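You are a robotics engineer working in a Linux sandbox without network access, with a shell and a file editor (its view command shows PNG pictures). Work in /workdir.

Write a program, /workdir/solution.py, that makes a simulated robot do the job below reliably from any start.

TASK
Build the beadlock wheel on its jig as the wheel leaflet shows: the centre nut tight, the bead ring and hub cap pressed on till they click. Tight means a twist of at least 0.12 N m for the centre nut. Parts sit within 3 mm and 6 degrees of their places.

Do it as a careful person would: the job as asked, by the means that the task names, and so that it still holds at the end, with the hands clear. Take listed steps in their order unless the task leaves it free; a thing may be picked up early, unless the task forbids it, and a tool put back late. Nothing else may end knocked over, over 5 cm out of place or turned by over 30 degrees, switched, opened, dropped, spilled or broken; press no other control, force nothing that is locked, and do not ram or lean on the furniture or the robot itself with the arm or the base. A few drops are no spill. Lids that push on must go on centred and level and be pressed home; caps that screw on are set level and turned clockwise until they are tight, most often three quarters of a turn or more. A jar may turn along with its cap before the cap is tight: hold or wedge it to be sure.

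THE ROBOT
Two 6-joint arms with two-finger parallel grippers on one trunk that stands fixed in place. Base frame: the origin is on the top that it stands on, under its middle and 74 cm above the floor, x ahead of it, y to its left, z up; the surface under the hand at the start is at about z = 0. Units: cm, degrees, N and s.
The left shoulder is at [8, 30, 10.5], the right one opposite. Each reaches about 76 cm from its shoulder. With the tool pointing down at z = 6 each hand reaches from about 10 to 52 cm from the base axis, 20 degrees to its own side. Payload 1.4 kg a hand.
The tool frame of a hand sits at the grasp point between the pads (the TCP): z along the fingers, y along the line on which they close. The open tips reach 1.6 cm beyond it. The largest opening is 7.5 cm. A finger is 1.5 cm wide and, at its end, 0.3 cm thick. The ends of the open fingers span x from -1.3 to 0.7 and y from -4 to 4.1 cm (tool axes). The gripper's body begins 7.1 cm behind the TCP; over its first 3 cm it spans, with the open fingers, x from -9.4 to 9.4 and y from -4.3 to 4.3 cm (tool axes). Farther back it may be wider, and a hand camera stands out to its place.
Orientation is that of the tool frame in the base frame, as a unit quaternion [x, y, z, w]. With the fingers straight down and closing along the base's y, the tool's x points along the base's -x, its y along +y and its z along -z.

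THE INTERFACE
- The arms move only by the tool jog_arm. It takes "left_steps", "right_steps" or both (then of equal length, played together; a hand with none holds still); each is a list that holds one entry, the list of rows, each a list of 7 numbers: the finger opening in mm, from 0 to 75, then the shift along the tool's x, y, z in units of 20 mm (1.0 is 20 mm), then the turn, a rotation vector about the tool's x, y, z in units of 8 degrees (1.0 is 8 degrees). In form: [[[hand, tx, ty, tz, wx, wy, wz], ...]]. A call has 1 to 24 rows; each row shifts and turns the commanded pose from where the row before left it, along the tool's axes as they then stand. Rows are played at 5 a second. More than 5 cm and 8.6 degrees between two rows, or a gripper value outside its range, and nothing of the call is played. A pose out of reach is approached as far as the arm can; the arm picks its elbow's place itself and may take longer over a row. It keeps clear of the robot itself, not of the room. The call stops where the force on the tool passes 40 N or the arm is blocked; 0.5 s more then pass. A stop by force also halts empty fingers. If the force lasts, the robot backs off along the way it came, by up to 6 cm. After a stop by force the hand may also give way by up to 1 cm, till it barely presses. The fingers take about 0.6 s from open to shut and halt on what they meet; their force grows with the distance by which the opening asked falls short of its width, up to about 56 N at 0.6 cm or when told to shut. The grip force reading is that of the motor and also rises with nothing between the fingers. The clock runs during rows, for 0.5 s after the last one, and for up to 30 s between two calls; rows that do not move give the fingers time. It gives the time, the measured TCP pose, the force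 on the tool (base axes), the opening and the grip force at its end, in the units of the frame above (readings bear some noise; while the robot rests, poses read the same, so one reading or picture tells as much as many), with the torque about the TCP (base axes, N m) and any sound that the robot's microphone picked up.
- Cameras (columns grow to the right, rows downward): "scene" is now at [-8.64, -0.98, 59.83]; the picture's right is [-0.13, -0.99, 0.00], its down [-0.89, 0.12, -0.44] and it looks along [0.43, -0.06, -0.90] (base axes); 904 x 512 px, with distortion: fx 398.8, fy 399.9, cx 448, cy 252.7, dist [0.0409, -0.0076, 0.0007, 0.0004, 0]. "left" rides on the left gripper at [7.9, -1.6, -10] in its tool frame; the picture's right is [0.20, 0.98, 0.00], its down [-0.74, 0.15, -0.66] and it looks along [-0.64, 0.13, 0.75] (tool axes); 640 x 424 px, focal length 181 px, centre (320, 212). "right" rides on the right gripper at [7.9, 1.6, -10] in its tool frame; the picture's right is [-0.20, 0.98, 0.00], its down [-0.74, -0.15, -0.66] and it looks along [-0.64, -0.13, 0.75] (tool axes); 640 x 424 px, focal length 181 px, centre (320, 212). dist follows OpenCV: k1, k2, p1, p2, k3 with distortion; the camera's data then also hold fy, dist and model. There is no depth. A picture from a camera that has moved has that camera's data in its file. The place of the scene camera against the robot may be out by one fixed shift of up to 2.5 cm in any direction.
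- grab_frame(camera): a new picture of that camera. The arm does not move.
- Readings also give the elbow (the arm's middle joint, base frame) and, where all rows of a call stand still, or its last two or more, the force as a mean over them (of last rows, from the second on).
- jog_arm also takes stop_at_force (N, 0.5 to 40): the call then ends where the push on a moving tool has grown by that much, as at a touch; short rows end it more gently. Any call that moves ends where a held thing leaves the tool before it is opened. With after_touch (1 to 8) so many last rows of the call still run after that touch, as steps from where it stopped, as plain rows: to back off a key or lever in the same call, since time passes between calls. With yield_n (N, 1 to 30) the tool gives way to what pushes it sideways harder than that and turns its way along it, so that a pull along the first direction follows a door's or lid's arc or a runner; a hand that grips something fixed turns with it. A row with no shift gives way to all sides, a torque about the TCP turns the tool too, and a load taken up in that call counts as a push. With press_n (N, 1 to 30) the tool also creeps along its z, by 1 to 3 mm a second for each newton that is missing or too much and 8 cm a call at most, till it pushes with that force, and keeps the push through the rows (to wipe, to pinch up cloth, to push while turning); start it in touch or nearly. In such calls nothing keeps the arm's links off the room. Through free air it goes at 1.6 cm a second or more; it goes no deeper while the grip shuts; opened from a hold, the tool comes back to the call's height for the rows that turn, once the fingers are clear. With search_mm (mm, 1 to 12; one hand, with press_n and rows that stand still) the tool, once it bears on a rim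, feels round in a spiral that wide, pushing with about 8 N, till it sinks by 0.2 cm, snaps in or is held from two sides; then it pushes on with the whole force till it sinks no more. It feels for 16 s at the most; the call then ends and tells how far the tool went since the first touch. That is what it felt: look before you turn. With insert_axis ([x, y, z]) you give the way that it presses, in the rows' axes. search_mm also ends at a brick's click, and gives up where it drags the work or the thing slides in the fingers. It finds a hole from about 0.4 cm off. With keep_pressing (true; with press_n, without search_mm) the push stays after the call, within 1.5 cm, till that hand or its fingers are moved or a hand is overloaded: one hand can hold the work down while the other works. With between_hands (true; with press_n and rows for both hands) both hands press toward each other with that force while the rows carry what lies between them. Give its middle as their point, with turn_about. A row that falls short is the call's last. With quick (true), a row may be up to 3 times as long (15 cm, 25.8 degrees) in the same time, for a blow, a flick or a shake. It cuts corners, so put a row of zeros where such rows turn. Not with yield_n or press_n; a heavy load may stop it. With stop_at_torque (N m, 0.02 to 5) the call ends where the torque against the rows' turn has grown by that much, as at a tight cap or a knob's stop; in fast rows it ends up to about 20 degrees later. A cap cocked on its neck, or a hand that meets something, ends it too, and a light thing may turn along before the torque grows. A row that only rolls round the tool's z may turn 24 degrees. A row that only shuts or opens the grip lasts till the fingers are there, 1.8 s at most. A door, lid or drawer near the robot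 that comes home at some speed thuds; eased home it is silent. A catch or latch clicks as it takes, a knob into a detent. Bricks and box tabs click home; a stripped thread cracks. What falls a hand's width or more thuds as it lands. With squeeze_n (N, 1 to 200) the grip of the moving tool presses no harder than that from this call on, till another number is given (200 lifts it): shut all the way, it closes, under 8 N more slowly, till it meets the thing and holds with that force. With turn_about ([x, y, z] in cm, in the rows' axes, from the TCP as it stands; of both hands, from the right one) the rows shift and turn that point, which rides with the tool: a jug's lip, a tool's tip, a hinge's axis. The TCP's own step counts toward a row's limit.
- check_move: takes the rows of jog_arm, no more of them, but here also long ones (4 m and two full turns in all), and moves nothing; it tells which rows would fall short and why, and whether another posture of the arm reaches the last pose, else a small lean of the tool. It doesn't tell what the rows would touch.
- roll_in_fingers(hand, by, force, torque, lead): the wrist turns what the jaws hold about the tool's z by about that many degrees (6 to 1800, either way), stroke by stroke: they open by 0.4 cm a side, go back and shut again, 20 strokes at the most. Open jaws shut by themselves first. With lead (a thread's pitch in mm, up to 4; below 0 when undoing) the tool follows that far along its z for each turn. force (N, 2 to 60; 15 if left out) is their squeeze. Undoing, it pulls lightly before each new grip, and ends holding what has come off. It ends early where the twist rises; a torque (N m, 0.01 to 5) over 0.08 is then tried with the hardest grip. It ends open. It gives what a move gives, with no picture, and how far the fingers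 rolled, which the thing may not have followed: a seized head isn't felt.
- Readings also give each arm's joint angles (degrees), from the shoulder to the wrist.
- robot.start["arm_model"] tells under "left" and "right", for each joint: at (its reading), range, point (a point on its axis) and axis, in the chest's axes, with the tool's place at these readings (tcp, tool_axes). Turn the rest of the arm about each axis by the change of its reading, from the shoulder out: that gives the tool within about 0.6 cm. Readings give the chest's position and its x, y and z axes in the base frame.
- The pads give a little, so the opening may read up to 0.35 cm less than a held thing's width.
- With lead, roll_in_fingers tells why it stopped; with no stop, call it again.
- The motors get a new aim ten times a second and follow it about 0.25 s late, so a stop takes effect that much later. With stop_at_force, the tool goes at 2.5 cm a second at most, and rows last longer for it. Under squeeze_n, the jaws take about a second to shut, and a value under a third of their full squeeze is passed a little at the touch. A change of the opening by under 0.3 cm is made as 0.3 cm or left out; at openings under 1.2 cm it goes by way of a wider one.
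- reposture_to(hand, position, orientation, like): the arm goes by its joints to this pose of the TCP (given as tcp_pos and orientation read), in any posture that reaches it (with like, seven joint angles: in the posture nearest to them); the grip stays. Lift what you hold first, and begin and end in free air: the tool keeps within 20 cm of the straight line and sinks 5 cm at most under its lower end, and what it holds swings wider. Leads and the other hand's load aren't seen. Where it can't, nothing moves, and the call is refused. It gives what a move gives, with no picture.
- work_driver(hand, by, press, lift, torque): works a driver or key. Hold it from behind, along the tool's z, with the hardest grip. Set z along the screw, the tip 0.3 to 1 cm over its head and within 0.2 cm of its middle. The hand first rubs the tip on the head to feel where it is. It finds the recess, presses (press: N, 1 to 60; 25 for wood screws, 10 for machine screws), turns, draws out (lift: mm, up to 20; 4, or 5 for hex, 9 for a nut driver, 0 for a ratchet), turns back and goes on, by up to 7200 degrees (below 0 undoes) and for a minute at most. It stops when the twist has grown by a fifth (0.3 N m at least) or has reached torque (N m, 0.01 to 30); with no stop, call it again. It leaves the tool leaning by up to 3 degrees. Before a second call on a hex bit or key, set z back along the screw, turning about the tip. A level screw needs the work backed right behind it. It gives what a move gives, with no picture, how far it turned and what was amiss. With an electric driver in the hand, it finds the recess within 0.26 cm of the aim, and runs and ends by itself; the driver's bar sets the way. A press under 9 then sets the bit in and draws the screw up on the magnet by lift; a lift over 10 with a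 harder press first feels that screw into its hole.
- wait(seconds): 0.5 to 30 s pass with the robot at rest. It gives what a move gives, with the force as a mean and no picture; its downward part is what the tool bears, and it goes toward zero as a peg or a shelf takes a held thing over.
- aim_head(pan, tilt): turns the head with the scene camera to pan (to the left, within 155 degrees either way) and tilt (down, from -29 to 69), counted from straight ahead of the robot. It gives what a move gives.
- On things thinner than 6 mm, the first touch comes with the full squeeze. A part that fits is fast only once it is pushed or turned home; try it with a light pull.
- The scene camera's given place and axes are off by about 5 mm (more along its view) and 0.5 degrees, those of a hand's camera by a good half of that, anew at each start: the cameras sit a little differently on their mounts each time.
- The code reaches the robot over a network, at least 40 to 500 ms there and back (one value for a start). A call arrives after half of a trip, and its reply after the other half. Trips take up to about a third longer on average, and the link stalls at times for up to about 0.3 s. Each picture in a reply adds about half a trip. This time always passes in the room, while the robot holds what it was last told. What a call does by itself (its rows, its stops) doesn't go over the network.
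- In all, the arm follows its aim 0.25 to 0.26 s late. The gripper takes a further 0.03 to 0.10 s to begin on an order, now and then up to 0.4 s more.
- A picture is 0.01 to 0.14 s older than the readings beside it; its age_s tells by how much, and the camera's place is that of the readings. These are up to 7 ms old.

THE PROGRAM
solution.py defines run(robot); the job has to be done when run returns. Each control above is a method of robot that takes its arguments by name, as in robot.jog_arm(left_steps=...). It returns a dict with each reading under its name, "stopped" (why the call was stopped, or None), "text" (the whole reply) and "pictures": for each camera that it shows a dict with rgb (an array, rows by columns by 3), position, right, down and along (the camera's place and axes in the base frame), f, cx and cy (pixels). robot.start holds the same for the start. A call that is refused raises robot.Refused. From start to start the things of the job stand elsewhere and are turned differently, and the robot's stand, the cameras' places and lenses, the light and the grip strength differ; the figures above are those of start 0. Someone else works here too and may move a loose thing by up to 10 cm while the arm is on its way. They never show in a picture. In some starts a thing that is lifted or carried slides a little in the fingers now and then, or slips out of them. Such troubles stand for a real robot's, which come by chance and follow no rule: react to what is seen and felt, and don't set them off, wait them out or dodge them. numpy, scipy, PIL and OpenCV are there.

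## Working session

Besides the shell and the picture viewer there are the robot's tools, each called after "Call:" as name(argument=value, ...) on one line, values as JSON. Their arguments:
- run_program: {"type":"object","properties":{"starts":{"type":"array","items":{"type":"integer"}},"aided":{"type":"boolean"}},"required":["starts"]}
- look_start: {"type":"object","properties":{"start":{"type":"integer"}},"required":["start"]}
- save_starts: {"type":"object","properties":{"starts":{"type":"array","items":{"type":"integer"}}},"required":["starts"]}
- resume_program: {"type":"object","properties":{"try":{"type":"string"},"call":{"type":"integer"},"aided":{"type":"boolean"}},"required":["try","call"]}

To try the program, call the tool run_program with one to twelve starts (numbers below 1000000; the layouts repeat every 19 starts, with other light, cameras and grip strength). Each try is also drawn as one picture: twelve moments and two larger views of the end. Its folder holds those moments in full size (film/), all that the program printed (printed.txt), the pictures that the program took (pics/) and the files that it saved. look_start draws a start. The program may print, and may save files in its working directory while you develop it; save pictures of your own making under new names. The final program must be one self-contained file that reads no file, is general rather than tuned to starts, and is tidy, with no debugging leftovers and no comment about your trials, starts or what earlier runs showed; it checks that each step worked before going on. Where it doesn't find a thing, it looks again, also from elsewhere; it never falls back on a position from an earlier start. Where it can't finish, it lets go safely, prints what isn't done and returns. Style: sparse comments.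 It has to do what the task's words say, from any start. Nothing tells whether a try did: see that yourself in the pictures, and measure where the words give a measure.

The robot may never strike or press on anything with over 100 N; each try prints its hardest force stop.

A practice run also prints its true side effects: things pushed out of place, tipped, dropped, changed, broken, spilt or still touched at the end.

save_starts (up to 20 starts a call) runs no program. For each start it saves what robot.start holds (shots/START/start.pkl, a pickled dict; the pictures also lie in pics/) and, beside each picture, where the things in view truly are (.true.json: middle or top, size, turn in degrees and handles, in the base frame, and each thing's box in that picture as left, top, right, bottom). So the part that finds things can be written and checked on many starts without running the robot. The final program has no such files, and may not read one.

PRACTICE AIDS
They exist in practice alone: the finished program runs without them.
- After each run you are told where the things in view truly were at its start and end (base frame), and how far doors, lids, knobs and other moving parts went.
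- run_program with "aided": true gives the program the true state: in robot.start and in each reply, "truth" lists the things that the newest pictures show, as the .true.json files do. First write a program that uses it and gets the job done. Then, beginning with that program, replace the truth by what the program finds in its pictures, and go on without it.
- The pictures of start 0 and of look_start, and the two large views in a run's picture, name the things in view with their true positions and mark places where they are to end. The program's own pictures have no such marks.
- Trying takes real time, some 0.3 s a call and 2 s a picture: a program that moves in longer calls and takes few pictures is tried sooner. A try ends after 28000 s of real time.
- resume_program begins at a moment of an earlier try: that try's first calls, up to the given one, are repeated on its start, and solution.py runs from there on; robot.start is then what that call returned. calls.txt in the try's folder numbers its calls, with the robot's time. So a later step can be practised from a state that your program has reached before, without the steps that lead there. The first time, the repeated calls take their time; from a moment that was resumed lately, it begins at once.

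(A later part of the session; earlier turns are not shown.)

```bash
cd /workdir; ls; cat build.sh resume.sh; wc -l src/*.py dev/*.py
```

```text
build.sh
dev
exp
pics
resume.sh
runs
shots
solution.py
src
start0
v
#!/bin/bash
# build.sh final | dev [experiment file]
cd /workdir
if [ "$1" = final ]; then cat src/*.py | grep -v '#dbg$' > solution.py
else cat src/*.py $2 dev/debug.py > solution.py; fi
python3 -c "import solution" && wc -l solution.py
#!/bin/bash
# resume.sh TRY CALL [exp]: dev build that resumes from a checkpoint
cd /workdir; python3 - "$@" <<'P'
import sys,pickle
d=pickle.load(open(f'runs/{sys.argv[1]}/dbg.pkl','rb')); c=int(sys.argv[2])
open('/tmp/res.py','w').write((open(sys.argv[3]).read() if len(sys.argv)>3 else '')+f"\nRESUME={d['states'][c]!r}\nRESUME_AT={c}\n")
P
./build.sh dev /tmp/res.py
   196 src/a_geometry.py
   131 src/b_vision.py
   242 src/c_arm.py
   171 src/d_parts.py
   108 src/e_room.py
   128 src/f_calibration.py
   162 src/g_bench.py
   202 src/h_handling.py
    98 src/i_fastening.py
    59 src/j_job.py
    81 dev/ba.py
    33 dev/base0.py
     7 dev/crops.py
    68 dev/debug.py
     2 dev/ed.py
    16 dev/explore_common.py
    37 dev/fing.py
    47 dev/fitmodel.py
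    29 dev/geo1.py
    46 dev/geo2.py
    55 dev/kin.py
     8 dev/lib.py
    37 dev/mock.py
    20 dev/mont.py
    25 dev/recal.py
    16 dev/t.py
    11 dev/t2.py
     6 dev/tiles.py
    13 dev/vv.py
     9 dev/where.py
  2063 total
```

```bash
cd /workdir; cat src/a_geometry.py src/b_vision.py
```

```text
"""Builds the beadlock wheel on its jig. Lengths are in cm, angles in degrees, in the base frame."""
import copy
import functools
import itertools
import re
from dataclasses import dataclass

import cv2
import numpy as np
from scipy.spatial import ConvexHull
from scipy.spatial.transform import Rotation

AHEAD, LEFT, UP = np.eye(3)


class Failure(Exception):
    """A step did not work."""


class Stopped(Failure):
    """The robot ended a move early."""


# ---------------------------------------------------------------- geometry

def norm(v):
    return np.linalg.norm(v, axis=-1)


def unit(v):
    v = np.asarray(v, float)
    return v / np.maximum(norm(v), 1e-9)[..., None]


def wrap(angle, period=360):
    return (angle + period / 2) % period - period / 2


def heading(v):
    return np.degrees(np.arctan2(v[1], v[0]))


def turn_between(a, b, axis):
    a, b = a - axis * (a @ axis), b - axis * (b @ axis)
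    return np.degrees(np.arctan2(np.linalg.det([a, b, axis]), a @ b))


def rotation(turn):
    return cv2.Rodrigues(np.radians(np.asarray(turn, float)))[0]


def frame(position=(0, 0, 0), turn=(0, 0, 0)):
    """A pose from a position and a rotation vector or matrix."""
    pose = np.eye(4)
    pose[:3, :3] = turn if np.ndim(turn) == 2 else rotation(turn)
    pose[:3, 3] = position
    return pose


def inverse(pose):
    return frame(-pose[:3, :3].T @ pose[:3, 3], pose[:3, :3].T)


def apply(pose, points):
    return np.asarray(points, float) @ pose[:3, :3].T + pose[:3, 3]


def nudged(pose, shift=(0, 0, 0), turn=(0, 0, 0)):
    """The pose shifted, and turned about its own origin, in base axes."""
    return frame(pose[:3, 3] + shift, frame(turn=turn)[:3, :3] @ pose[:3, :3])


def difference(pose, reference):
    """The shift and turn that nudge the reference into the pose."""
    turn = Rotation.from_matrix(pose[:3, :3] @ reference[:3, :3].T).as_rotvec(degrees=True)
    return pose[:3, 3] - reference[:3, 3], turn


def line(start, end, stride):
    """Poses from the start (left out) to the end, a stride apart."""
    shift, turn = difference(end, start)
    count = int(max(norm(shift) / stride, norm(turn) / 7)) + 1
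    return [nudged(start, shift * k / count, turn * k / count) for k in range(1, count + 1)]


def eased(start, poses):
    """The same way, with its last stride slowed down."""
    shift, turn = difference(([start] + poses)[-2], poses[-1])
    return poses[:-1] + [nudged(poses[-1], shift * left, turn * left) for left in (0.45, 0.15, 0)]


def tilt_of(pose):
    return np.degrees(np.arccos(np.clip(pose[2, 2], -1, 1)))


def compass(count, phase=0):
    angles = np.radians(phase + np.arange(count) * 360 / count)
    return np.stack([np.cos(angles), np.sin(angles), np.zeros(count)], axis=1)


def lattice(*ticks):
    return np.array(list(itertools.product(*ticks)), float)


def grid(reach, step):
    """Level offsets that fill a disc."""
    ticks = np.arange(-int(reach / step), int(reach / step) + 1) * step
    offsets = lattice(ticks, ticks, [0])
    return offsets[norm(offsets) <= reach + 1e-6]


class Shape:
    """A solid made of upright tubes, each (x, y, bore radius, outer radius, bottom, top)."""

    def __init__(self, *tubes):
        self.tubes = np.array(tubes, float)
        self.radius = (norm(self.tubes[:, :2]) + self.tubes[:, 3]).max()
        self.height = self.tubes[:, 5].max()
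        self.skin = np.vstack([compass(int(8 + 8 * outer)) * outer + (x, y, z)
                               for x, y, _, outer, *ends in self.tubes for z in ends])

    def shifted(self, shift):
        x, y, z = shift
        return Shape(*self.tubes + (x, y, 0, 0, z, z))

    def distance(self, points):
        x, y, bore, outer, bottom, top = self.tubes.T
        radius = np.hypot(points[:, :1] - x, points[:, 1:2] - y)
        beside = np.maximum(radius - outer, np.where(bore > 0, bore - radius, -np.inf))
        above = np.maximum(points[:, 2:] - top, bottom - points[:, 2:])
        return np.where((beside > 0) & (above > 0), np.hypot(beside, above), np.maximum(beside, above)).min()

    def hides(self, eye, points, shrink=0.02):
        hidden = np.zeros(len(points), bool)
        rays = points - eye
        rise = np.where(np.abs(rays[:, 2]) < 1e-9, 1e-9, rays[:, 2])
        for x, y, bore, outer, bottom, top in self.tubes:
            ends = (np.array([[bottom + shrink], [top - shrink]]) - eye[2]) / rise
            first, last = np.clip(ends.min(0), 0, 1), np.clip(ends.max(0), 0, 1)
            start, flat = eye[:2] - (x, y), rays[:, :2]
            closest = np.clip(-(flat @ start) / np.maximum((flat ** 2).sum(1), 1e-9), first, last)
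            near, enter, leave = (norm(start + flat * t[:, None]) for t in (closest, first, last))
            hidden |= (last > first) & (near < outer - shrink) & (np.maximum(enter, leave) > bore + shrink)
        return hidden

    def outline(self, eye, spacing):
        """Points and tangents of the edges that can be seen from the eye."""
        points, tangents = [], []
        for x, y, bore, outer, bottom, top in self.tubes:
            for radius, z in itertools.product((outer, bore) if bore else (outer,), (bottom, top)):
                spokes = compass(max(12, int(6.3 * radius / spacing)))
                points.append(spokes * radius + (x, y, z))
                tangents.append(np.cross(UP, spokes))
            toward = eye[:2] - (x, y)
            if norm(toward) > 1.5 * outer:
                heights = np.arange(bottom + spacing, top - spacing / 2, 1.5 * spacing)
                for side in (-1, 1):
                    spoke = compass(1, heading(toward) + side * np.degrees(np.arccos(outer / norm(toward))))
                    points.append(spoke * outer + (x, y, 0) + heights[:, None] * UP)
                    tangents.append(np.tile(UP, (len(heights), 1)))
        points, tangents = np.vstack(points), np.vstack(tangents)
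        seen = ~self.hides(eye, points)
        return points[seen], tangents[seen]


class Hulls:
    """A solid made of convex pieces, each given by its corners."""

    def __init__(self, *pieces):
        self.pieces = [ConvexHull(corners) for corners in pieces]

    def hides(self, eye, points, grow=0.08):
        hidden = np.zeros(len(points), bool)
        for piece in self.pieces:
            height = piece.equations @ np.append(eye, 1) - grow
            slope = (points - eye) @ piece.equations[:, :3].T
            crossing = -height / np.where(slope == 0, 1e-9, slope)
            first = np.where(slope < 0, crossing, 0).max(1)
            hidden |= first < np.minimum(np.where(slope >= 0, crossing, 1).min(1), 1)
        return hidden

    def outline(self, eye, spacing):
        """Points and tangents of the silhouette."""
        points, tangents = [], []
        for piece in self.pieces:
            facing = piece.equations @ np.append(eye, 1) > 0
            for face, corner in np.argwhere(facing[:, None] & ~facing[piece.neighbors]):
                a, b = piece.points[np.delete(piece.simplices[face], corner)]
                count = int(norm(b - a) / spacing) + 1
                edge = a + (b - a) * (np.arange(count)[:, None] + 0.5) / count
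                beside = 0.02 * unit(np.cross(b - a, a - eye))
                beyond = [self.hides(eye, eye + 3 * (edge + side * beside - eye), 0) for side in (-1, 1)]
                points.append(edge[beyond[0] != beyond[1]])
                tangents.append(np.tile(unit(b - a), (len(points[-1]), 1)))
        return np.vstack(points), np.vstack(tangents)

# ---------------------------------------------------------------- pictures

class View:
    """A picture, the pose of its camera (right, down, along) and the solids that block its sight."""

    def __init__(self, picture, pose, blockers=()):
        rgb = np.ascontiguousarray(picture["rgb"])
        self.focal = np.array([picture["f"], picture.get("fy", picture["f"])])
        self.centre = np.array([picture["cx"], picture["cy"]]) - 0.5
        if picture.get("dist") is not None:
            lens = np.array([[self.focal[0], 0, self.centre[0]], [0, self.focal[1], self.centre[1]], [0, 0, 1]])
            rgb = cv2.undistort(rgb, lens, np.array(picture["dist"], float))
        self.image = cv2.GaussianBlur(rgb.astype(np.float32), (0, 0), 0.6)
        self.size = np.array(rgb.shape[1::-1])
        self.pose, self.blockers = pose, list(blockers)
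        self.colours = self.colour_masks()

    @staticmethod
    def reported_pose(picture):
        axes = np.array([picture["right"], picture["down"], picture["along"]], float).T
        return frame(picture["position"], Rotation.from_matrix(axes).as_matrix())

    @property
    def eye(self):
        return self.pose[:3, 3]

    def behind(self, things):
        """The same view, with these things blocking its sight as well."""
        view = copy.copy(self)
        view.blockers = self.blockers + [(thing.shape, thing.pose) for thing in things]
        return view

    def colour_masks(self):
        """Masks of the parts' colours, judged against the grey of the table."""
        spots = self.image[::4, ::4].reshape(-1, 3)
        greyish = spots[(spots.min(1) > 0.7 * spots.max(1)) & (spots[:, 1] >= np.median(spots[:, 1]))]
        balanced = (self.image + 3) / (np.median(greyish, axis=0) if len(greyish) else 150)
        red, green, blue = np.moveaxis(balanced, 2, 0)
        masks = {"red": (green < 0.55 * red) & (blue > 0.6 * green),
                 "brass": (blue < 0.68 * green) & (green < 1.05 * red) & (green > 0.45 * red),
                 "blue": red < 0.72 * blue,
                 "black": (balanced.max(2) < 0.45) & (balanced.min(2) > 0.55 * balanced.max(2)),
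                 "grey": (green > 0.3) & (balanced.min(2) > 0.55 * balanced.max(2))}
        return {name: mask.astype(np.float32) for name, mask in masks.items()}

    def project(self, points):
        local = (points - self.eye) @ self.pose[:3, :3]
        return local[..., :2] / np.maximum(local[..., 2:], 0.1) * self.focal + self.centre

    def on_level(self, pixels, z):
        flat = (np.asarray(pixels, float) - self.centre) / self.focal
        rays = np.concatenate([flat, np.ones_like(flat[..., :1])], axis=-1) @ self.pose[:3, :3].T
        return self.eye + rays * (z - self.eye[2]) / np.minimum(rays[..., 2:], -1e-3)

    def pixel_size(self, point):
        return max((point - self.eye) @ self.pose[:3, 2], 2.0) / self.focal[0]

    def sample(self, pixels, image=None):
        image = self.image if image is None else image
        flat = pixels.reshape(-1, 2).astype(np.float32)
        rows = np.resize(flat, (len(flat) // 512 + 1, 512, 2))
        values = cv2.remap(image, rows, None, cv2.INTER_LINEAR, borderMode=cv2.BORDER_REPLICATE)
        return values.reshape(-1, *image.shape[2:])[:len(flat)].reshape(pixels.shape[:-1] + image.shape[2:])

    def shows(self, points):
        pixels = self.project(points)
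        seen = ((pixels > 3) & (pixels < self.size - 4)).all(1)
        for solid, pose in self.blockers:
            back = inverse(pose)
            seen &= ~solid.hides(apply(back, self.eye), apply(back, points))
        return seen

    def edges(self, shape, pose, gap=2.0):
        """The shape's visible edge points in its own frame, with their pixels and normals in the picture."""
        local, tangents = shape.outline(apply(inverse(pose), self.eye), gap * self.pixel_size(pose[:3, 3]))
        seen = self.shows(apply(pose, local))
        local, tangents = local[seen], tangents[seen]
        pixels = self.project(apply(pose, local))
        along = unit(self.project(apply(pose, local + 0.01 * tangents)) - pixels)
        return local, pixels, along[:, ::-1] * (1, -1)

    def contrast(self, pixels, normals):
        a, b = self.sample(pixels + 0.7 * normals), self.sample(pixels - 0.7 * normals)
        return norm(a - b) / np.sqrt((a + b).mean(-1) + 30)

    def agreement(self, pixels, normals):
        """From 0 to 1: how well the picture bears out these edges."""
        across, along = self.contrast(pixels, normals), self.contrast(pixels, normals[..., ::-1] * (1, -1))
        return ((across - along) / (across + along + 0.5)).mean(-1)

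    def search(self, shape, pose, offsets):
        """The best of the pose's shifted copies, and its agreement."""
        local, _, normals = self.edges(shape, pose)
        if len(local) < 8:
            return pose, 0.0
        skip = len(local) // 130 + 1
        scores = self.agreement(self.project(apply(pose, local[::skip]) + offsets[:, None]), normals[::skip])
        return nudged(pose, offsets[scores.argmax()]), scores.max()

    def nearest_edges(self, pixels, normals, reach):
        """How far along each normal the picture has an edge, and how sure that edge is."""
        steps = np.arange(-reach, reach + 0.01, 0.25)
        contrast = self.contrast(pixels[:, None] + normals[:, None] * steps[:, None], normals[:, None])
        contrast = cv2.GaussianBlur(contrast, (7, 1), 1.5, borderType=cv2.BORDER_REPLICATE)
        peaks = (contrast[:, 1:-1] >= contrast[:, :-2]) & (contrast[:, 1:-1] > contrast[:, 2:])
        best = (contrast[:, 1:-1] * peaks * np.exp(-1.5 * (steps[1:-1] / reach) ** 2)).argmax(1)
        rows = np.arange(len(pixels))
        before, peak, after = (contrast[rows, best + k] for k in range(3))
        fraction = np.clip((before - after) / np.minimum(before - 2 * peak + after, -1e-6) / 2, -1, 1)
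        return steps[best + 1] + 0.25 * fraction, peaks[rows, best] * peak ** 2 / (peak ** 2 + 1)

    def fit(self, shape, pose, spread, prior=None):
        """Fits the shape's pose to the edges. The spread's columns are the shifts and turns expected from the prior."""
        prior = pose if prior is None else prior
        spread = np.diag(spread) if np.ndim(spread) == 1 else spread
        amounts = np.linalg.lstsq(spread, np.concatenate(difference(pose, prior)), rcond=1e-6)[0]
        for reach in (2.5, 2.0, 1.5, 1.5, 1.25, 1.25):
            local, pixels, normals = self.edges(shape, pose, 1.5)
            if len(local) < 8:
                return pose, 0.0
            misses, weights = self.nearest_edges(pixels, normals, reach)
            weights = weights / (1 + (misses / (0.4 * reach)) ** 2) / 0.6 ** 2
            moved = [self.project(apply(nudged(pose, d[:3], d[3:]), local)) for d in np.eye(6) * 0.01]
            slopes = ((np.array(moved) - pixels) * normals).sum(-1).T / 0.01 @ spread
            stiffness = slopes.T @ (slopes * weights[:, None]) + np.eye(len(amounts))
            amounts += np.linalg.solve(stiffness, slopes.T @ (weights * misses) - amounts)
            pose = nudged(prior, *(spread @ amounts).reshape(2, 3))
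        _, pixels, normals = self.edges(shape, pose, 1.5)
        return pose, self.agreement(pixels, normals) if len(pixels) else 0.0
```

```bash
cd /workdir; cat src/c_arm.py src/d_parts.py src/e_room.py
```

```text
# ---------------------------------------------------------------- arms

FINGERTIP = 1.6
# Sections of a finger in the tool frame: z, least x, greatest x, thickness.
FINGER = np.array([(1.48, -0.55, 0.56, 0.24), (-1.37, -2.72, 0.71, 0.66), (-6.5, -4.85, 0.62, 2.9)])


def tool_turn(yaw, pitch=0):
    """The fingers point down, tipped forward by the pitch; the camera looks along the yaw."""
    return rotation(yaw * UP) @ rotation(-pitch * LEFT) @ np.diag([-1.0, 1, -1])


def finger_pieces(gap):
    return [[(x, side * (gap / 2 + y), z) for z, *xs, thickness in sections for x in xs for y in (0, thickness)]
            for sections in (FINGER[:2], FINGER[1:]) for side in (-1, 1)]


def hand_solid(gap):
    half = max(gap / 2 + 3, 5)
    return Hulls(*finger_pieces(gap), lattice((-9.4, 2.9), (-half, half), (-25, -6.5)))


@functools.lru_cache
def hand_skin(gap):
    points = [lattice(np.linspace(-9.4, 2.9, 8), np.linspace(-4.3, 4.3, 6), (-7.1, -10)),
              lattice((6, 8.5, 11), (-4, -1.3, 1.3, 4), (-8.3, -12.5)),
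              compass(12) * 5 + (-4.4, 0, -16), compass(12) * 8 + (-4.4, 0, -22)]
    for z in (FINGERTIP, 1.2, 0.8, 0.3, -0.4, -1.3, -2.3, -3.5, -5, -6.5):
        back, front, thickness = (np.interp(-z, -FINGER[:, 0], column) for column in FINGER.T[1:])
        points += [lattice(np.linspace(back, front, 5), (gap / 2, gap / 2 + thickness), [z]) * (1, side, 1)
                   for side in (-1, 1)]
    return np.vstack(points)


class Kinematics:
    JOINTS = [0, 1, 3, 4, 5, 6]

    def __init__(self, model, chest):
        self.zero = np.array(model["at"])[self.JOINTS]
        self.limits = np.array(model["range"])[self.JOINTS]
        self.points = apply(chest, model["point"])[self.JOINTS]
        self.axes = unit(model["axis"])[self.JOINTS] @ chest[:3, :3].T
        self.tool = chest @ frame(model["tcp"], Rotation.from_matrix(np.transpose(model["tool_axes"])).as_matrix())
        along = np.linalg.lstsq(self.axes[4:].T, self.points[5] - self.points[4], rcond=None)[0]
        self.wrist = self.points[5] - along[1] * self.axes[5]
        self.base = self.points[0] * (1, 1, 0)

    def chain(self, joints):
        """The tool's pose, and a point on each joint's axis and that axis."""
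        carry, points, axes = np.eye(4), [], []
        for point, axis, angle in zip(self.points, self.axes, joints - self.zero):
            points.append(apply(carry, point))
            axes.append(carry[:3, :3] @ axis)
            turn = rotation(axis * angle)
            carry = carry @ frame(point - turn @ point, turn)
        return carry @ self.tool, np.array(points), np.array(axes)

    def pose(self, joints):
        return self.chain(joints)[0]

    def solve(self, pose):
        """Joint angles for the pose, elbow up; the elbow comes out straight where the pose is too far."""
        points, axes, hinge = self.points, self.axes, self.axes[1]
        carry = pose @ inverse(self.tool)
        wrist = apply(carry, self.wrist) - points[0]
        swing = turn_between(np.cross(hinge, UP), wrist, axes[0])
        back = rotation(-swing * axes[0])
        wrist, turn = back @ wrist + points[0], back @ carry[:3, :3]
        last = turn @ axes[5]
        fifth = unit(np.cross(hinge, last)) * np.sign(np.linalg.det([hinge, axes[5], axes[4]]))
        pitch = turn_between(axes[4], fifth, hinge)
        pitched = rotation(pitch * hinge)
        lean = turn_between(pitched @ axes[5], last, fifth)
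        roll = turn_between(rotation(lean * fifth) @ pitched @ self.tool[:3, 0], turn @ self.tool[:3, 0], last)
        span = wrist - pitched @ (self.wrist - points[3]) - points[1]
        upper, fore = points[2] - points[1], points[3] - points[2]
        cosine = (span @ span - upper @ upper - fore @ fore) / (2 * norm(upper) * norm(fore))
        elbow = np.degrees(np.arccos(np.clip(cosine, -1, 1))) - turn_between(upper, fore, hinge)
        shoulder = turn_between(upper + rotation(elbow * hinge) @ fore, span, hinge)
        return wrap(self.zero + (swing, shoulder, elbow, pitch - shoulder - elbow, lean, roll))

    def blend(self, readings, pose):
        """The joint angles that best suit both their own coarse readings and the tool's."""
        joints = np.array(readings)[self.JOINTS]
        tool, points, axes = self.chain(joints)
        trust = np.repeat([1.9, 0.6], 3)
        slopes = np.hstack([np.radians(np.cross(axes, tool[:3, 3] - points)), axes]) * trust
        misses = np.concatenate(difference(pose, tool)) * trust
        return joints + np.linalg.solve(slopes @ slopes.T + np.eye(6), slopes @ misses)

    def margin(self, joints):
        return min((joints - self.limits[:, 0]).min(), (self.limits[:, 1] - joints).min())

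    def gravity(self, joints):
        """Roughly the torque of the links' weight on each joint, in N m."""
        tool, points, axes = self.chain(joints)
        centres = np.array([points[0], points[1:3].mean(0), points[2:4].mean(0), *points[4:], apply(tool, (-3, 0, -8))])
        weights = np.triu(np.tile([0, 1.4, 1.0, 0.45, 0.4, 0.8], (6, 1))) * 0.0981
        levers = weights @ centres - weights.sum(1)[:, None] * points
        return (np.cross(levers, -UP) * axes).sum(1)


class Arm:
    """Moves one arm in true poses: its errors and its joints' friction are allowed for."""

    # Joint offsets, sag per N m, and the camera's shift and turn on its mount.
    USUAL_ERRORS = np.array([0, 0, 0, 0, 0, 0, 0, 0.03, 0.17, 0.2, 0.35, 0, 0, 0, 0, 0, 0, 0])
    ERROR_SPREAD = np.array([1, 1, 1, 2.5, 2.5, 2.5, 0.01, 0.02, 0.07, 0.1, 0.15, 0.01, 0.04, 0.04, 0.05, 0.2, 0.2, 0.2])
    BACKLASH = np.array([0.12, 0, 0, 0, 0.03, 0.04])
    DEAD_BAND = np.array([0.14, 0.25, 0.25, 0.25, 0.18, 0.2])
    STIFFNESS = np.radians([80, 80, 80, 10, 10, 10])

    def __init__(self, robot, side):
        self.robot, self.side, start = robot, side, robot.start
        chest = frame(start["chest position"], Rotation.from_matrix(np.transpose(start["chest axes"])).as_matrix())
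        self.kinematics = Kinematics(start["arm_model"][side], chest)
        self.base = self.kinematics.base
        self.errors, self.stance = self.USUAL_ERRORS, frame()
        self.slack, self.sounds = np.zeros(6), []
        self.joints = self.aim = self.kinematics.zero
        self.read(start)
        self.aim = self.joints
        self.mount = inverse(self.kinematics.pose(self.joints)) @ View.reported_pose(start["pictures"][side])
        self.opening = 7.5
        self.load = self.grip = None

    def read(self, reply):
        turn = Rotation.from_quat(reply[self.side + "_orientation"]).as_matrix()
        joints = self.kinematics.blend(reply[self.side + "_joint angles"], frame(reply[self.side + "_tcp_pos"], turn))
        self.slack = np.clip(self.slack - (joints - self.joints), -self.BACKLASH, self.BACKLASH)
        self.joints = joints
        self.gap = reply[self.side + "_finger_gap"]
        self.force = np.array(reply[self.side + "_wrist_force"])
        self.torque = np.array(reply[self.side + "_ft_torque"])
        self.sounds += re.findall("[a-z]+", str(reply.get("heard") or ""))
        self.reply = reply  #dbg

    def bent(self, joints, errors):
        return joints + errors[:6] + errors[6:12] * self.kinematics.gravity(joints)

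    def pose_at(self, joints):
        return self.stance @ self.kinematics.pose(self.bent(joints, self.errors))

    def camera_on_tool(self, errors):
        return frame(errors[12:15], errors[15:]) @ self.mount

    @property
    def pose(self):
        return self.pose_at(self.joints + self.slack)

    def solve(self, pose):
        """What the joints read when the tool truly is at the pose."""
        true = self.kinematics.solve(inverse(self.stance) @ pose)
        guess = true - self.errors[:6]
        return guess + true - self.bent(guess, self.errors)

    def margin(self, pose):
        return self.kinematics.margin(self.solve(pose))

    def snapshot(self):
        return self.robot.grab_frame(camera=self.side)["pictures"][self.side], self.joints + self.slack, self.gap

    def view(self, picture, joints, gap):
        tool = self.pose_at(joints)
        return View(picture, tool @ self.camera_on_tool(self.errors), [(hand_solid(gap), tool)])

    def look(self):
        return keep(self, self.view(*self.snapshot()))  #dbg
        return self.view(*self.snapshot())

    def rows(self, aims):
        rows, last = [], self.kinematics.pose(self.aim)
        for aim in aims:
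            for pose in line(last, self.kinematics.pose(aim), 4.5):
                shift, turn = difference(inverse(last) @ pose, np.eye(4))
                rows.append([float(self.opening * 10), *(shift / 2).tolist(), *(turn / 8).tolist()])
                last = pose
        return rows

    def play(self, aims, **options):
        """Commands these joint angles one after the other."""
        if min(map(self.kinematics.margin, aims)) < min(0.3, self.kinematics.margin(self.aim) - 0.1):
            raise Failure(f"a move is out of the {self.side} arm's reach")
        rows = self.rows(aims)
        for first in range(0, len(rows), 24):
            reply = self.robot.jog_arm(**{self.side + "_steps": [rows[first:first + 24]]}, **options)
            self.read(reply)
            trouble = reply["stopped"] or next((key for key in reply if "out of reach" in key), None)
            if trouble:
                self.aim = self.joints
                note('STOP', trouble, self.pose[:3, 3], self.force, self.torque, self.gap)  #dbg
                raise Stopped(trouble)
        self.aim = aims[-1]
        trace(self, len(rows), options)  #dbg

    def follow(self, poses, free=True, **options):
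        """Leads each joint by its dead band. A move through free air also shows how far the command has drifted."""
        aims, aim, last = [], self.aim, self.joints + self.slack
        for pose in poses:
            joints = self.solve(pose)
            sense = np.sign(joints - last) * (np.abs(joints - last) > 0.08)
            aim = np.where(sense, joints + sense * (self.DEAD_BAND + self.BACKLASH), aim)
            last = np.where(sense, joints, last)
            aims.append(aim)
        moved = aim != self.aim
        self.play(aims + [aim], **options)
        drift = self.joints + self.slack - last
        if free and np.abs(drift).max() > 1.2 and norm(self.force) < 4:
            note('RESYNC', drift, self.force)  #dbg
            self.aim = self.aim + drift
            self.move(poses[-1], free=False)
        elif free:
            self.aim = self.aim + 0.5 * moved * np.clip(drift, -0.8, 0.8)

    def move(self, goal, stride=1.0, **options):
        self.follow(eased(self.pose, line(self.pose, goal, stride)), **options)

    def settle(self, goal, tolerance=0.06, sway=0.3):
        """The joints stick over short ways, so each try takes a run-up."""
        for _ in range(4):
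            miss = difference(self.pose, goal)[0]
            note('  settle', miss * 10, difference(self.pose, goal)[1])  #dbg
            if norm(miss * (1, 1, 0.3)) < tolerance and norm(difference(self.pose, goal)[1]) < 0.7:
                break
            across = unit(np.cross(goal[:3, 3] - self.base, UP))
            aside = sway * np.sign(miss @ across) * (abs(miss @ across) > 0.6 * tolerance)
            start = nudged(goal, 0.7 * UP + aside * across)
            self.follow(line(self.pose, start, 1.5) + [start] + eased(start, line(start, goal, 0.4)))

    def set_fingers(self, opening, **options):
        self.opening = min(opening, 7.5)
        self.play([self.aim] * 3, **options)

    def press(self, pose, force):
        """Pushes straight down with the fingertips, which rest on something at about this pose."""
        joints = self.solve(pose)
        tool, points, axes = self.kinematics.chain(joints)
        torques = np.cross(axes, apply(tool, FINGERTIP * UP) - points) @ -UP * force / 100
        aim = joints + torques / self.STIFFNESS
        self.play([*np.linspace(self.aim, aim, 4)[1:], aim])


# ---------------------------------------------------------------- the wheel's parts

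SCREWS = lattice((-3.4, 3.4), (-4.4, 4.4), [0.88])
POCKETS = compass(4, 45) * 1.49
JIG = Shape((0, 0, 0, 2.5, 0.8, 2.2), *[(x, y, 0, 0.37, 0.8, z) for x, y, z in SCREWS])
JIG_PLATE = Shape((0, 0, 0, 5.2, 0, 0.8), *[(x, y, 0, 0.9, 0, z) for x, y, z in SCREWS])
HEAD_POST = Shape((0, 0, 0, 5, 0, 4.8), (0, 0, 0, 4.2, 0, 9), (-1, 0, 0, 3.5, 0, 60))


@dataclass(eq=False)
class Kind:
    name: str
    colour: str
    shape: Shape
    rim: tuple          # radius and height of its clearest circle
    seat: float         # height of its foot on the jig
    entry: float        # how far above its seat it meets the first close fit
    grip: tuple         # width between the fingers, height of their tips, and their distance from its axis
    period: float = 0   # the turn after which it looks the same, unless it is round
    count: int = 1


REAR = Kind("rear rim half", "grey",
            Shape((0, 0, 0, 3, 0, 0.25), (0, 0, 2.23, 2.37, 0.25, 1.7), (0, 0, 0, 0.38, 1.7, 6.6),
                  (0, 0, 0, 2.3, 0.2, 0.7), *[(x, y, 0.65, 0.8, 0.7, 1.7) for x, y, _ in POCKETS]),
            rim=(2.3, 1.7), seat=2.2, entry=0.45, grip=(4.74, 0.5, 0), period=90)
WEIGHT = Kind("brass weight", "brass", Shape((0, 0, 0, 0.6, 0.05, 2.15)),
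              rim=(0.58, 2.2), seat=2.9, entry=1.0, grip=(1.2, 1.2, 0), count=4)
INNER = Kind("inner ring", "blue", Shape((0, 0, 2.45, 2.65, 0, 2.6)),
             rim=(2.55, 2.6), seat=2.5, entry=1.45, grip=(5.3, 1.0, 0))
TYRE = Kind("tyre", "black", Shape((0, 0, 2.75, 5.9, 0, 4)),
            rim=(5.7, 4), seat=2.5, entry=2.6, grip=(3.4, 2.8, 4.37))
FRONT = Kind("front rim half", "black",
             Shape((0, 0, 2.2, 2.95, 1.4, 1.6), (0, 0, 2.2, 2.38, 0, 1.45), (0, 0, 0.47, 1, 0, 2)),
             rim=(2.95, 1.5), seat=5.1, entry=3.7, grip=(2.0, 1.1, 0), period=60)
BEAD = Kind("bead ring", "red", Shape((0, 0, 2.03, 2.85, 0.3, 0.8), (0, 0, 2.03, 2.17, 0, 0.35)),
            rim=(2.8, 0.85), seat=6.62, entry=0.3, grip=(5.7, 0.3, 0))
NUT = Kind("centre nut", "brass", Shape((0, 0, 0.4, 1, 0.2, 1), (0, 0, 0.4, 0.85, 0, 0.3)),
           rim=(0.98, 1), seat=7.8, entry=1.0, grip=(2.0, 0.25, 0))
CAP = Kind("hub cap", "red", Shape((0, 0, 0, 0.75, 0, 1.1)),
           rim=(0.73, 1.1), seat=8.25, entry=0.55, grip=(1.5, 0.25, 0))
KINDS = REAR, WEIGHT, INNER, TYRE, FRONT, BEAD, NUT, CAP
THUMB_NUT = Kind("gearbox's thumb nut", "red", Shape((0, 0, 0.25, 0.9, 0, 1.2)), (), 0, 0, ())


@dataclass(eq=False)
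class Thing:
    shape: Shape
    pose: np.ndarray
    kind: Kind = None

    @property
    def place(self):
        return self.pose[:3, 3]


# ---------------------------------------------------------------- finding the parts

def colour_overlap(view, kind, pose):
    """From 0 to 1: how well the patch of the part's colour matches its silhouette."""
    middle = apply(pose, kind.shape.height / 2 * UP)
    reach = 1.2 * np.hypot(kind.shape.radius, kind.shape.height / 2)
    across = np.linalg.svd([middle - view.eye])[2][::-1]
    points = middle + grid(reach, reach / 12) @ across
    points = points[view.shows(points)]
    back = inverse(pose)
    inside = kind.shape.hides(apply(back, view.eye), apply(back, 2 * points - view.eye))
    coloured = view.sample(view.project(points), view.colours[kind.colour]) > 0.5
    either = inside if kind.colour in ("grey", "black") else inside | coloured
    return (inside & coloured).sum() / max(either.sum(), 60)


def likeness(view, kind, pose):
    _, pixels, normals = view.edges(kind.shape, pose)
    if len(pixels) < 8:
        return 0.0
    return view.agreement(pixels, normals) * colour_overlap(view, kind, pose)


def match(view, kind, pose, reach, turns=(0,)):
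    """The pose near the given one, at its level, where the part best fits the picture."""
    step = max(view.pixel_size(pose[:3, 3]), reach / 14)
    found = [view.search(kind.shape, nudged(pose, turn=turn * UP), grid(reach, step)) for turn in turns]
    pose = max(found, key=lambda pair: pair[1])[0]
    return view.search(kind.shape, pose, grid(step, step / 3))[0]


def any_turn(kind):
    return np.arange(0, 90, 10) if kind is REAR else (0,)


def circle_places(view, kind, middle):
    """Places on the table where the picture has a circle of the part's size and colour."""
    step = 0.16
    radius, z = kind.rim
    xs, ys = np.arange(-4, middle[0] + 28, step), middle[1] + np.arange(-46, 40, step)
    points = np.stack(np.meshgrid(xs, ys, z, indexing="ij"), axis=-1)[:, :, 0]
    pixels = view.project(points)
    inside = ((pixels > 2) & (pixels < view.size - 3)).all(-1)
    shade = view.sample(pixels, np.sqrt(view.image.min(2) + 10))
    slope = cv2.Sobel(shade, -1, 0, 1) + 1j * cv2.Sobel(shade, -1, 1, 0)
    edges = inside * slope ** 2 / (np.abs(slope) ** 2 + 4)
    ticks = np.arange(-int(radius / step) - 2, int(radius / step) + 3) * step
    spokes = ticks[:, None] + 1j * ticks
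    ring = np.exp(-((np.abs(spokes) - radius) / step) ** 2).astype(np.float32)
    kernel = ring * np.exp(2j * np.angle(spokes)) / ring.sum()
    response = cv2.filter2D(edges.real, -1, kernel.real) + cv2.filter2D(edges.imag, -1, kernel.imag)
    band = ((np.abs(spokes) < radius) & (np.abs(spokes) > radius - 0.5)).astype(np.float32)
    response = (response + 0.1) * cv2.filter2D(inside * view.sample(pixels, view.colours[kind.colour]), -1, band / band.sum())
    peaks = (response == cv2.dilate(response, np.ones((11, 11)))) & (response > 0.06)
    return points[peaks][np.argsort(-response[peaks])[:4]] * (1, 1, 0)


def blob_places(view, kind, middle):
    """Places on the table where the picture has a patch of about the part's size and colour."""
    _, _, stats, centres = cv2.connectedComponentsWithStats(view.colours[kind.colour].astype(np.uint8))
    places = view.on_level(centres[1:], kind.shape.height / 2) * (1, 1, 0)
    return [place for place, area in zip(places, stats[1:, cv2.CC_STAT_AREA])
            if area > 12 and 0.6 < area * view.pixel_size(place) ** 2 < 9 and norm(place - middle) < 60]


def sightings(view, kind, middle):
    """Upright poses in which the picture may show the part, each with its likeness."""
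    found = []
    for place in (blob_places if kind.shape.radius < 1.5 else circle_places)(view, kind, middle):
        pose = match(view, kind, frame(place), 0.5, any_turn(kind))
        score = likeness(view, kind, pose)
        if score > 0.12 and not (kind is CAP and likeness(view, THUMB_NUT, match(view, THUMB_NUT, pose, 0.3)) > score):
            found.append((pose, score))
    return found


def tally(views, kind, middle):
    """The poses on which several pictures agree, each with its support."""
    groups = []
    for view in views:
        for pose, score in sightings(view, kind, middle):
            weight = score ** 2 / view.pixel_size(pose[:3, 3])
            group = next((group for group in groups if norm(group[0][0][:3, 3] - pose[:3, 3]) < 1), None)
            if group is None:
                groups.append([(pose, score, weight, view)])
            elif group[-1][3] is not view:
                group.append((pose, score, weight, view))
    agreed = []
    for group in groups:
        poses, scores, weights, _ = zip(*group)
        if len(group) > 1:
            place = np.average([pose[:3, 3] for pose in poses], axis=0, weights=weights)
            support = np.mean(sorted(scores)[-3:]) * len(group) / (len(group) + 1)
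            agreed.append((frame(place, poses[np.argmax(weights)][:3, :3]), support))
    return agreed


def spoke_turn(view, pose):
    """The front half's pose, turned so that its x axis runs between two spokes."""
    spokes = compass(72)
    points = apply(pose, (spokes * np.linspace(1.2, 2.1, 7)[:, None, None] + 0.9 * UP).reshape(-1, 3))
    seen = view.shows(points, [(FRONT.shape, pose)])
    shade = np.log(view.sample(view.project(points)).mean(1) + 10)
    wave = np.tile(np.exp(6j * np.radians(heading(spokes.T))), 7)
    phase = np.angle(((shade - np.average(shade, weights=seen + 1e-9)) * seen) @ wave, deg=True)
    return pose @ frame(turn=phase / 6 * UP)


def pinpoint(view, kind, pose, reach):
    """The part's exact pose on the table from a close picture, and its likeness."""
    pose = match(view, kind, pose, reach, any_turn(kind))
    pose, _ = view.fit(kind.shape, pose, [0.15, 0.15, 0, 0, 0, 5 * (kind is REAR)])
    return spoke_turn(view, pose) if kind is FRONT else pose, likeness(view, kind, pose)


# ---------------------------------------------------------------- moving about

class Room:
    """Knows what stands where, and takes the arms round it."""

    CLUTTER = 8.0

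    def __init__(self, arms):
        self.arms = arms
        self.things = [Thing(HEAD_POST, frame())]
        self.things += [Thing(Shape((0, 0, 0, 6, 0, 14)), frame(arm.base)) for arm in arms]
        self.surveyed = None
        self.resting = {arm: self.limbs(arm, arm.solve(self.rest(arm))) for arm in arms}

    def ground(self, points):
        """How high unknown things may stand. Beyond the far end of the surveyed patch leans the leaflet."""
        if self.surveyed is None:
            return np.full(len(points), self.CLUTTER)
        low, high = self.surveyed
        aside = np.maximum(low[1] - points[:, 1], points[:, 1] - high[1])
        return np.maximum(np.clip(2 * aside, 0, self.CLUTTER), 1.4 * (points[:, 0] - high[0]))

    @staticmethod
    def rest(arm):
        return frame(arm.base + (18, 0, 20), tool_turn(0, 15))

    @staticmethod
    def limbs(arm, joints):
        """The room that the arm takes up."""
        tool, points, _ = arm.kinematics.chain(joints)
        spine = [*points[1:4], *apply(tool, [(-4.4, 0, -12), (5, 0, -10), (0, 0, -4)])]
        beads = np.vstack([np.linspace(a, b, 4) for a, b in zip(spine, spine[1:])])
        return Thing(Shape(*[(x, y, 0, 7, z - 7, z + 7) for x, y, z in beads]), frame())

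    def elbow_room(self, arm, points, skip):
        """How far the points keep from everything but the table. One arm works while the other rests."""
        ground = self.ground(points)
        gaps = [np.where(ground > 0, points[:, 2] - ground, np.inf).min()]
        for thing in self.things + [limbs for other, limbs in self.resting.items() if other is not arm]:
            if thing not in skip and norm(points - thing.place).min() < thing.shape.radius + thing.shape.height + 3:
                gaps.append(thing.shape.distance(apply(inverse(thing.pose), points)))
        return min(gaps)

    def clearance(self, arm, pose):
        """How far the hand and its load would keep from everything."""
        points = hand_skin(round(max(arm.gap, arm.opening), 1))
        if arm.load is not None:
            points = np.vstack([points, apply(arm.grip, arm.load.shape.skin)])
        points = apply(pose, points)
        return min(points[:, 2].min(), self.elbow_room(arm, points, [arm.load]))

    @staticmethod
    def raised(arm, pose, z):
        """The pose at another height, tipped outward as far as the arm needs to get there."""
        across = unit(np.cross(pose[:3, 3] - arm.base, UP))
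        needed = np.clip(arm.margin(pose) - 0.01, 1.2, 2.5)
        for pitch in range(0, 70, 2):
            tipped = nudged(pose, (z - pose[2, 3]) * UP, pitch * across)
            if arm.margin(tipped) > needed:
                return tipped
        raise Failure(f"the {arm.side} arm has no way there")

    def clear_height(self, arm, pose, margin=1.5):
        z = pose[2, 3]
        while (lack := margin - self.clearance(arm, self.raised(arm, pose, z))) > 0:
            z += max(lack, 0.4)
            if z > 45:
                raise Failure(f"the {arm.side} arm's way is blocked")
        return z

    def column(self, arm, pose, top):
        """Poses straight above the given one, from the bottom up."""
        heights = [z for z in pose[2, 3] + np.cumsum(np.minimum(0.5 + 0.3 * np.arange(40), 2)) if z < top - 0.2]
        return [self.raised(arm, pose, z) for z in heights]

    def rise(self, arm, least=0):
        top = max(self.clear_height(arm, arm.pose), least)
        arm.follow(eased(arm.pose, self.column(arm, arm.pose, top) + [self.raised(arm, arm.pose, top)]))

    def slide(self, arm, goal):
        """Straight down to a pose under the tool."""
        arm.follow(eased(arm.pose, self.column(arm, goal, arm.pose[2, 3])[::-1] + [goal]))

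    def travel(self, arm, goal):
        """Straight up, across just high enough to clear everything, and straight down."""
        start = arm.pose
        ends = arm.solve(start), arm.solve(goal)
        count = int(max(norm(difference(goal, start)[0]) / 2, np.abs(ends[1] - ends[0]).max() / 6)) + 2
        poses = [arm.pose_at(joints) for joints in np.linspace(*ends, count)]
        heights = [self.clear_height(arm, pose) for pose in poses]
        heights = np.array([max(heights[max(k - 1, 0):k + 2]) for k in range(count)])
        heights = np.minimum(np.maximum.accumulate(heights), np.maximum.accumulate(heights[::-1])[::-1])
        way = self.column(arm, start, heights[0]) + [self.raised(arm, pose, z) for pose, z in zip(poses, heights)]
        arm.follow(eased(start, eased(start, way) + self.column(arm, goal, heights[-1])[::-1] + [goal]))

    def parked(self, arm):
        return norm(difference(arm.pose, self.rest(arm))[0]) < 4

    def park(self, arm):
        if not self.parked(arm):
            self.travel(arm, self.rest(arm))

    def make_way(self, arm):
        for other in self.arms:
            if other is not arm:
                self.park(other)
```

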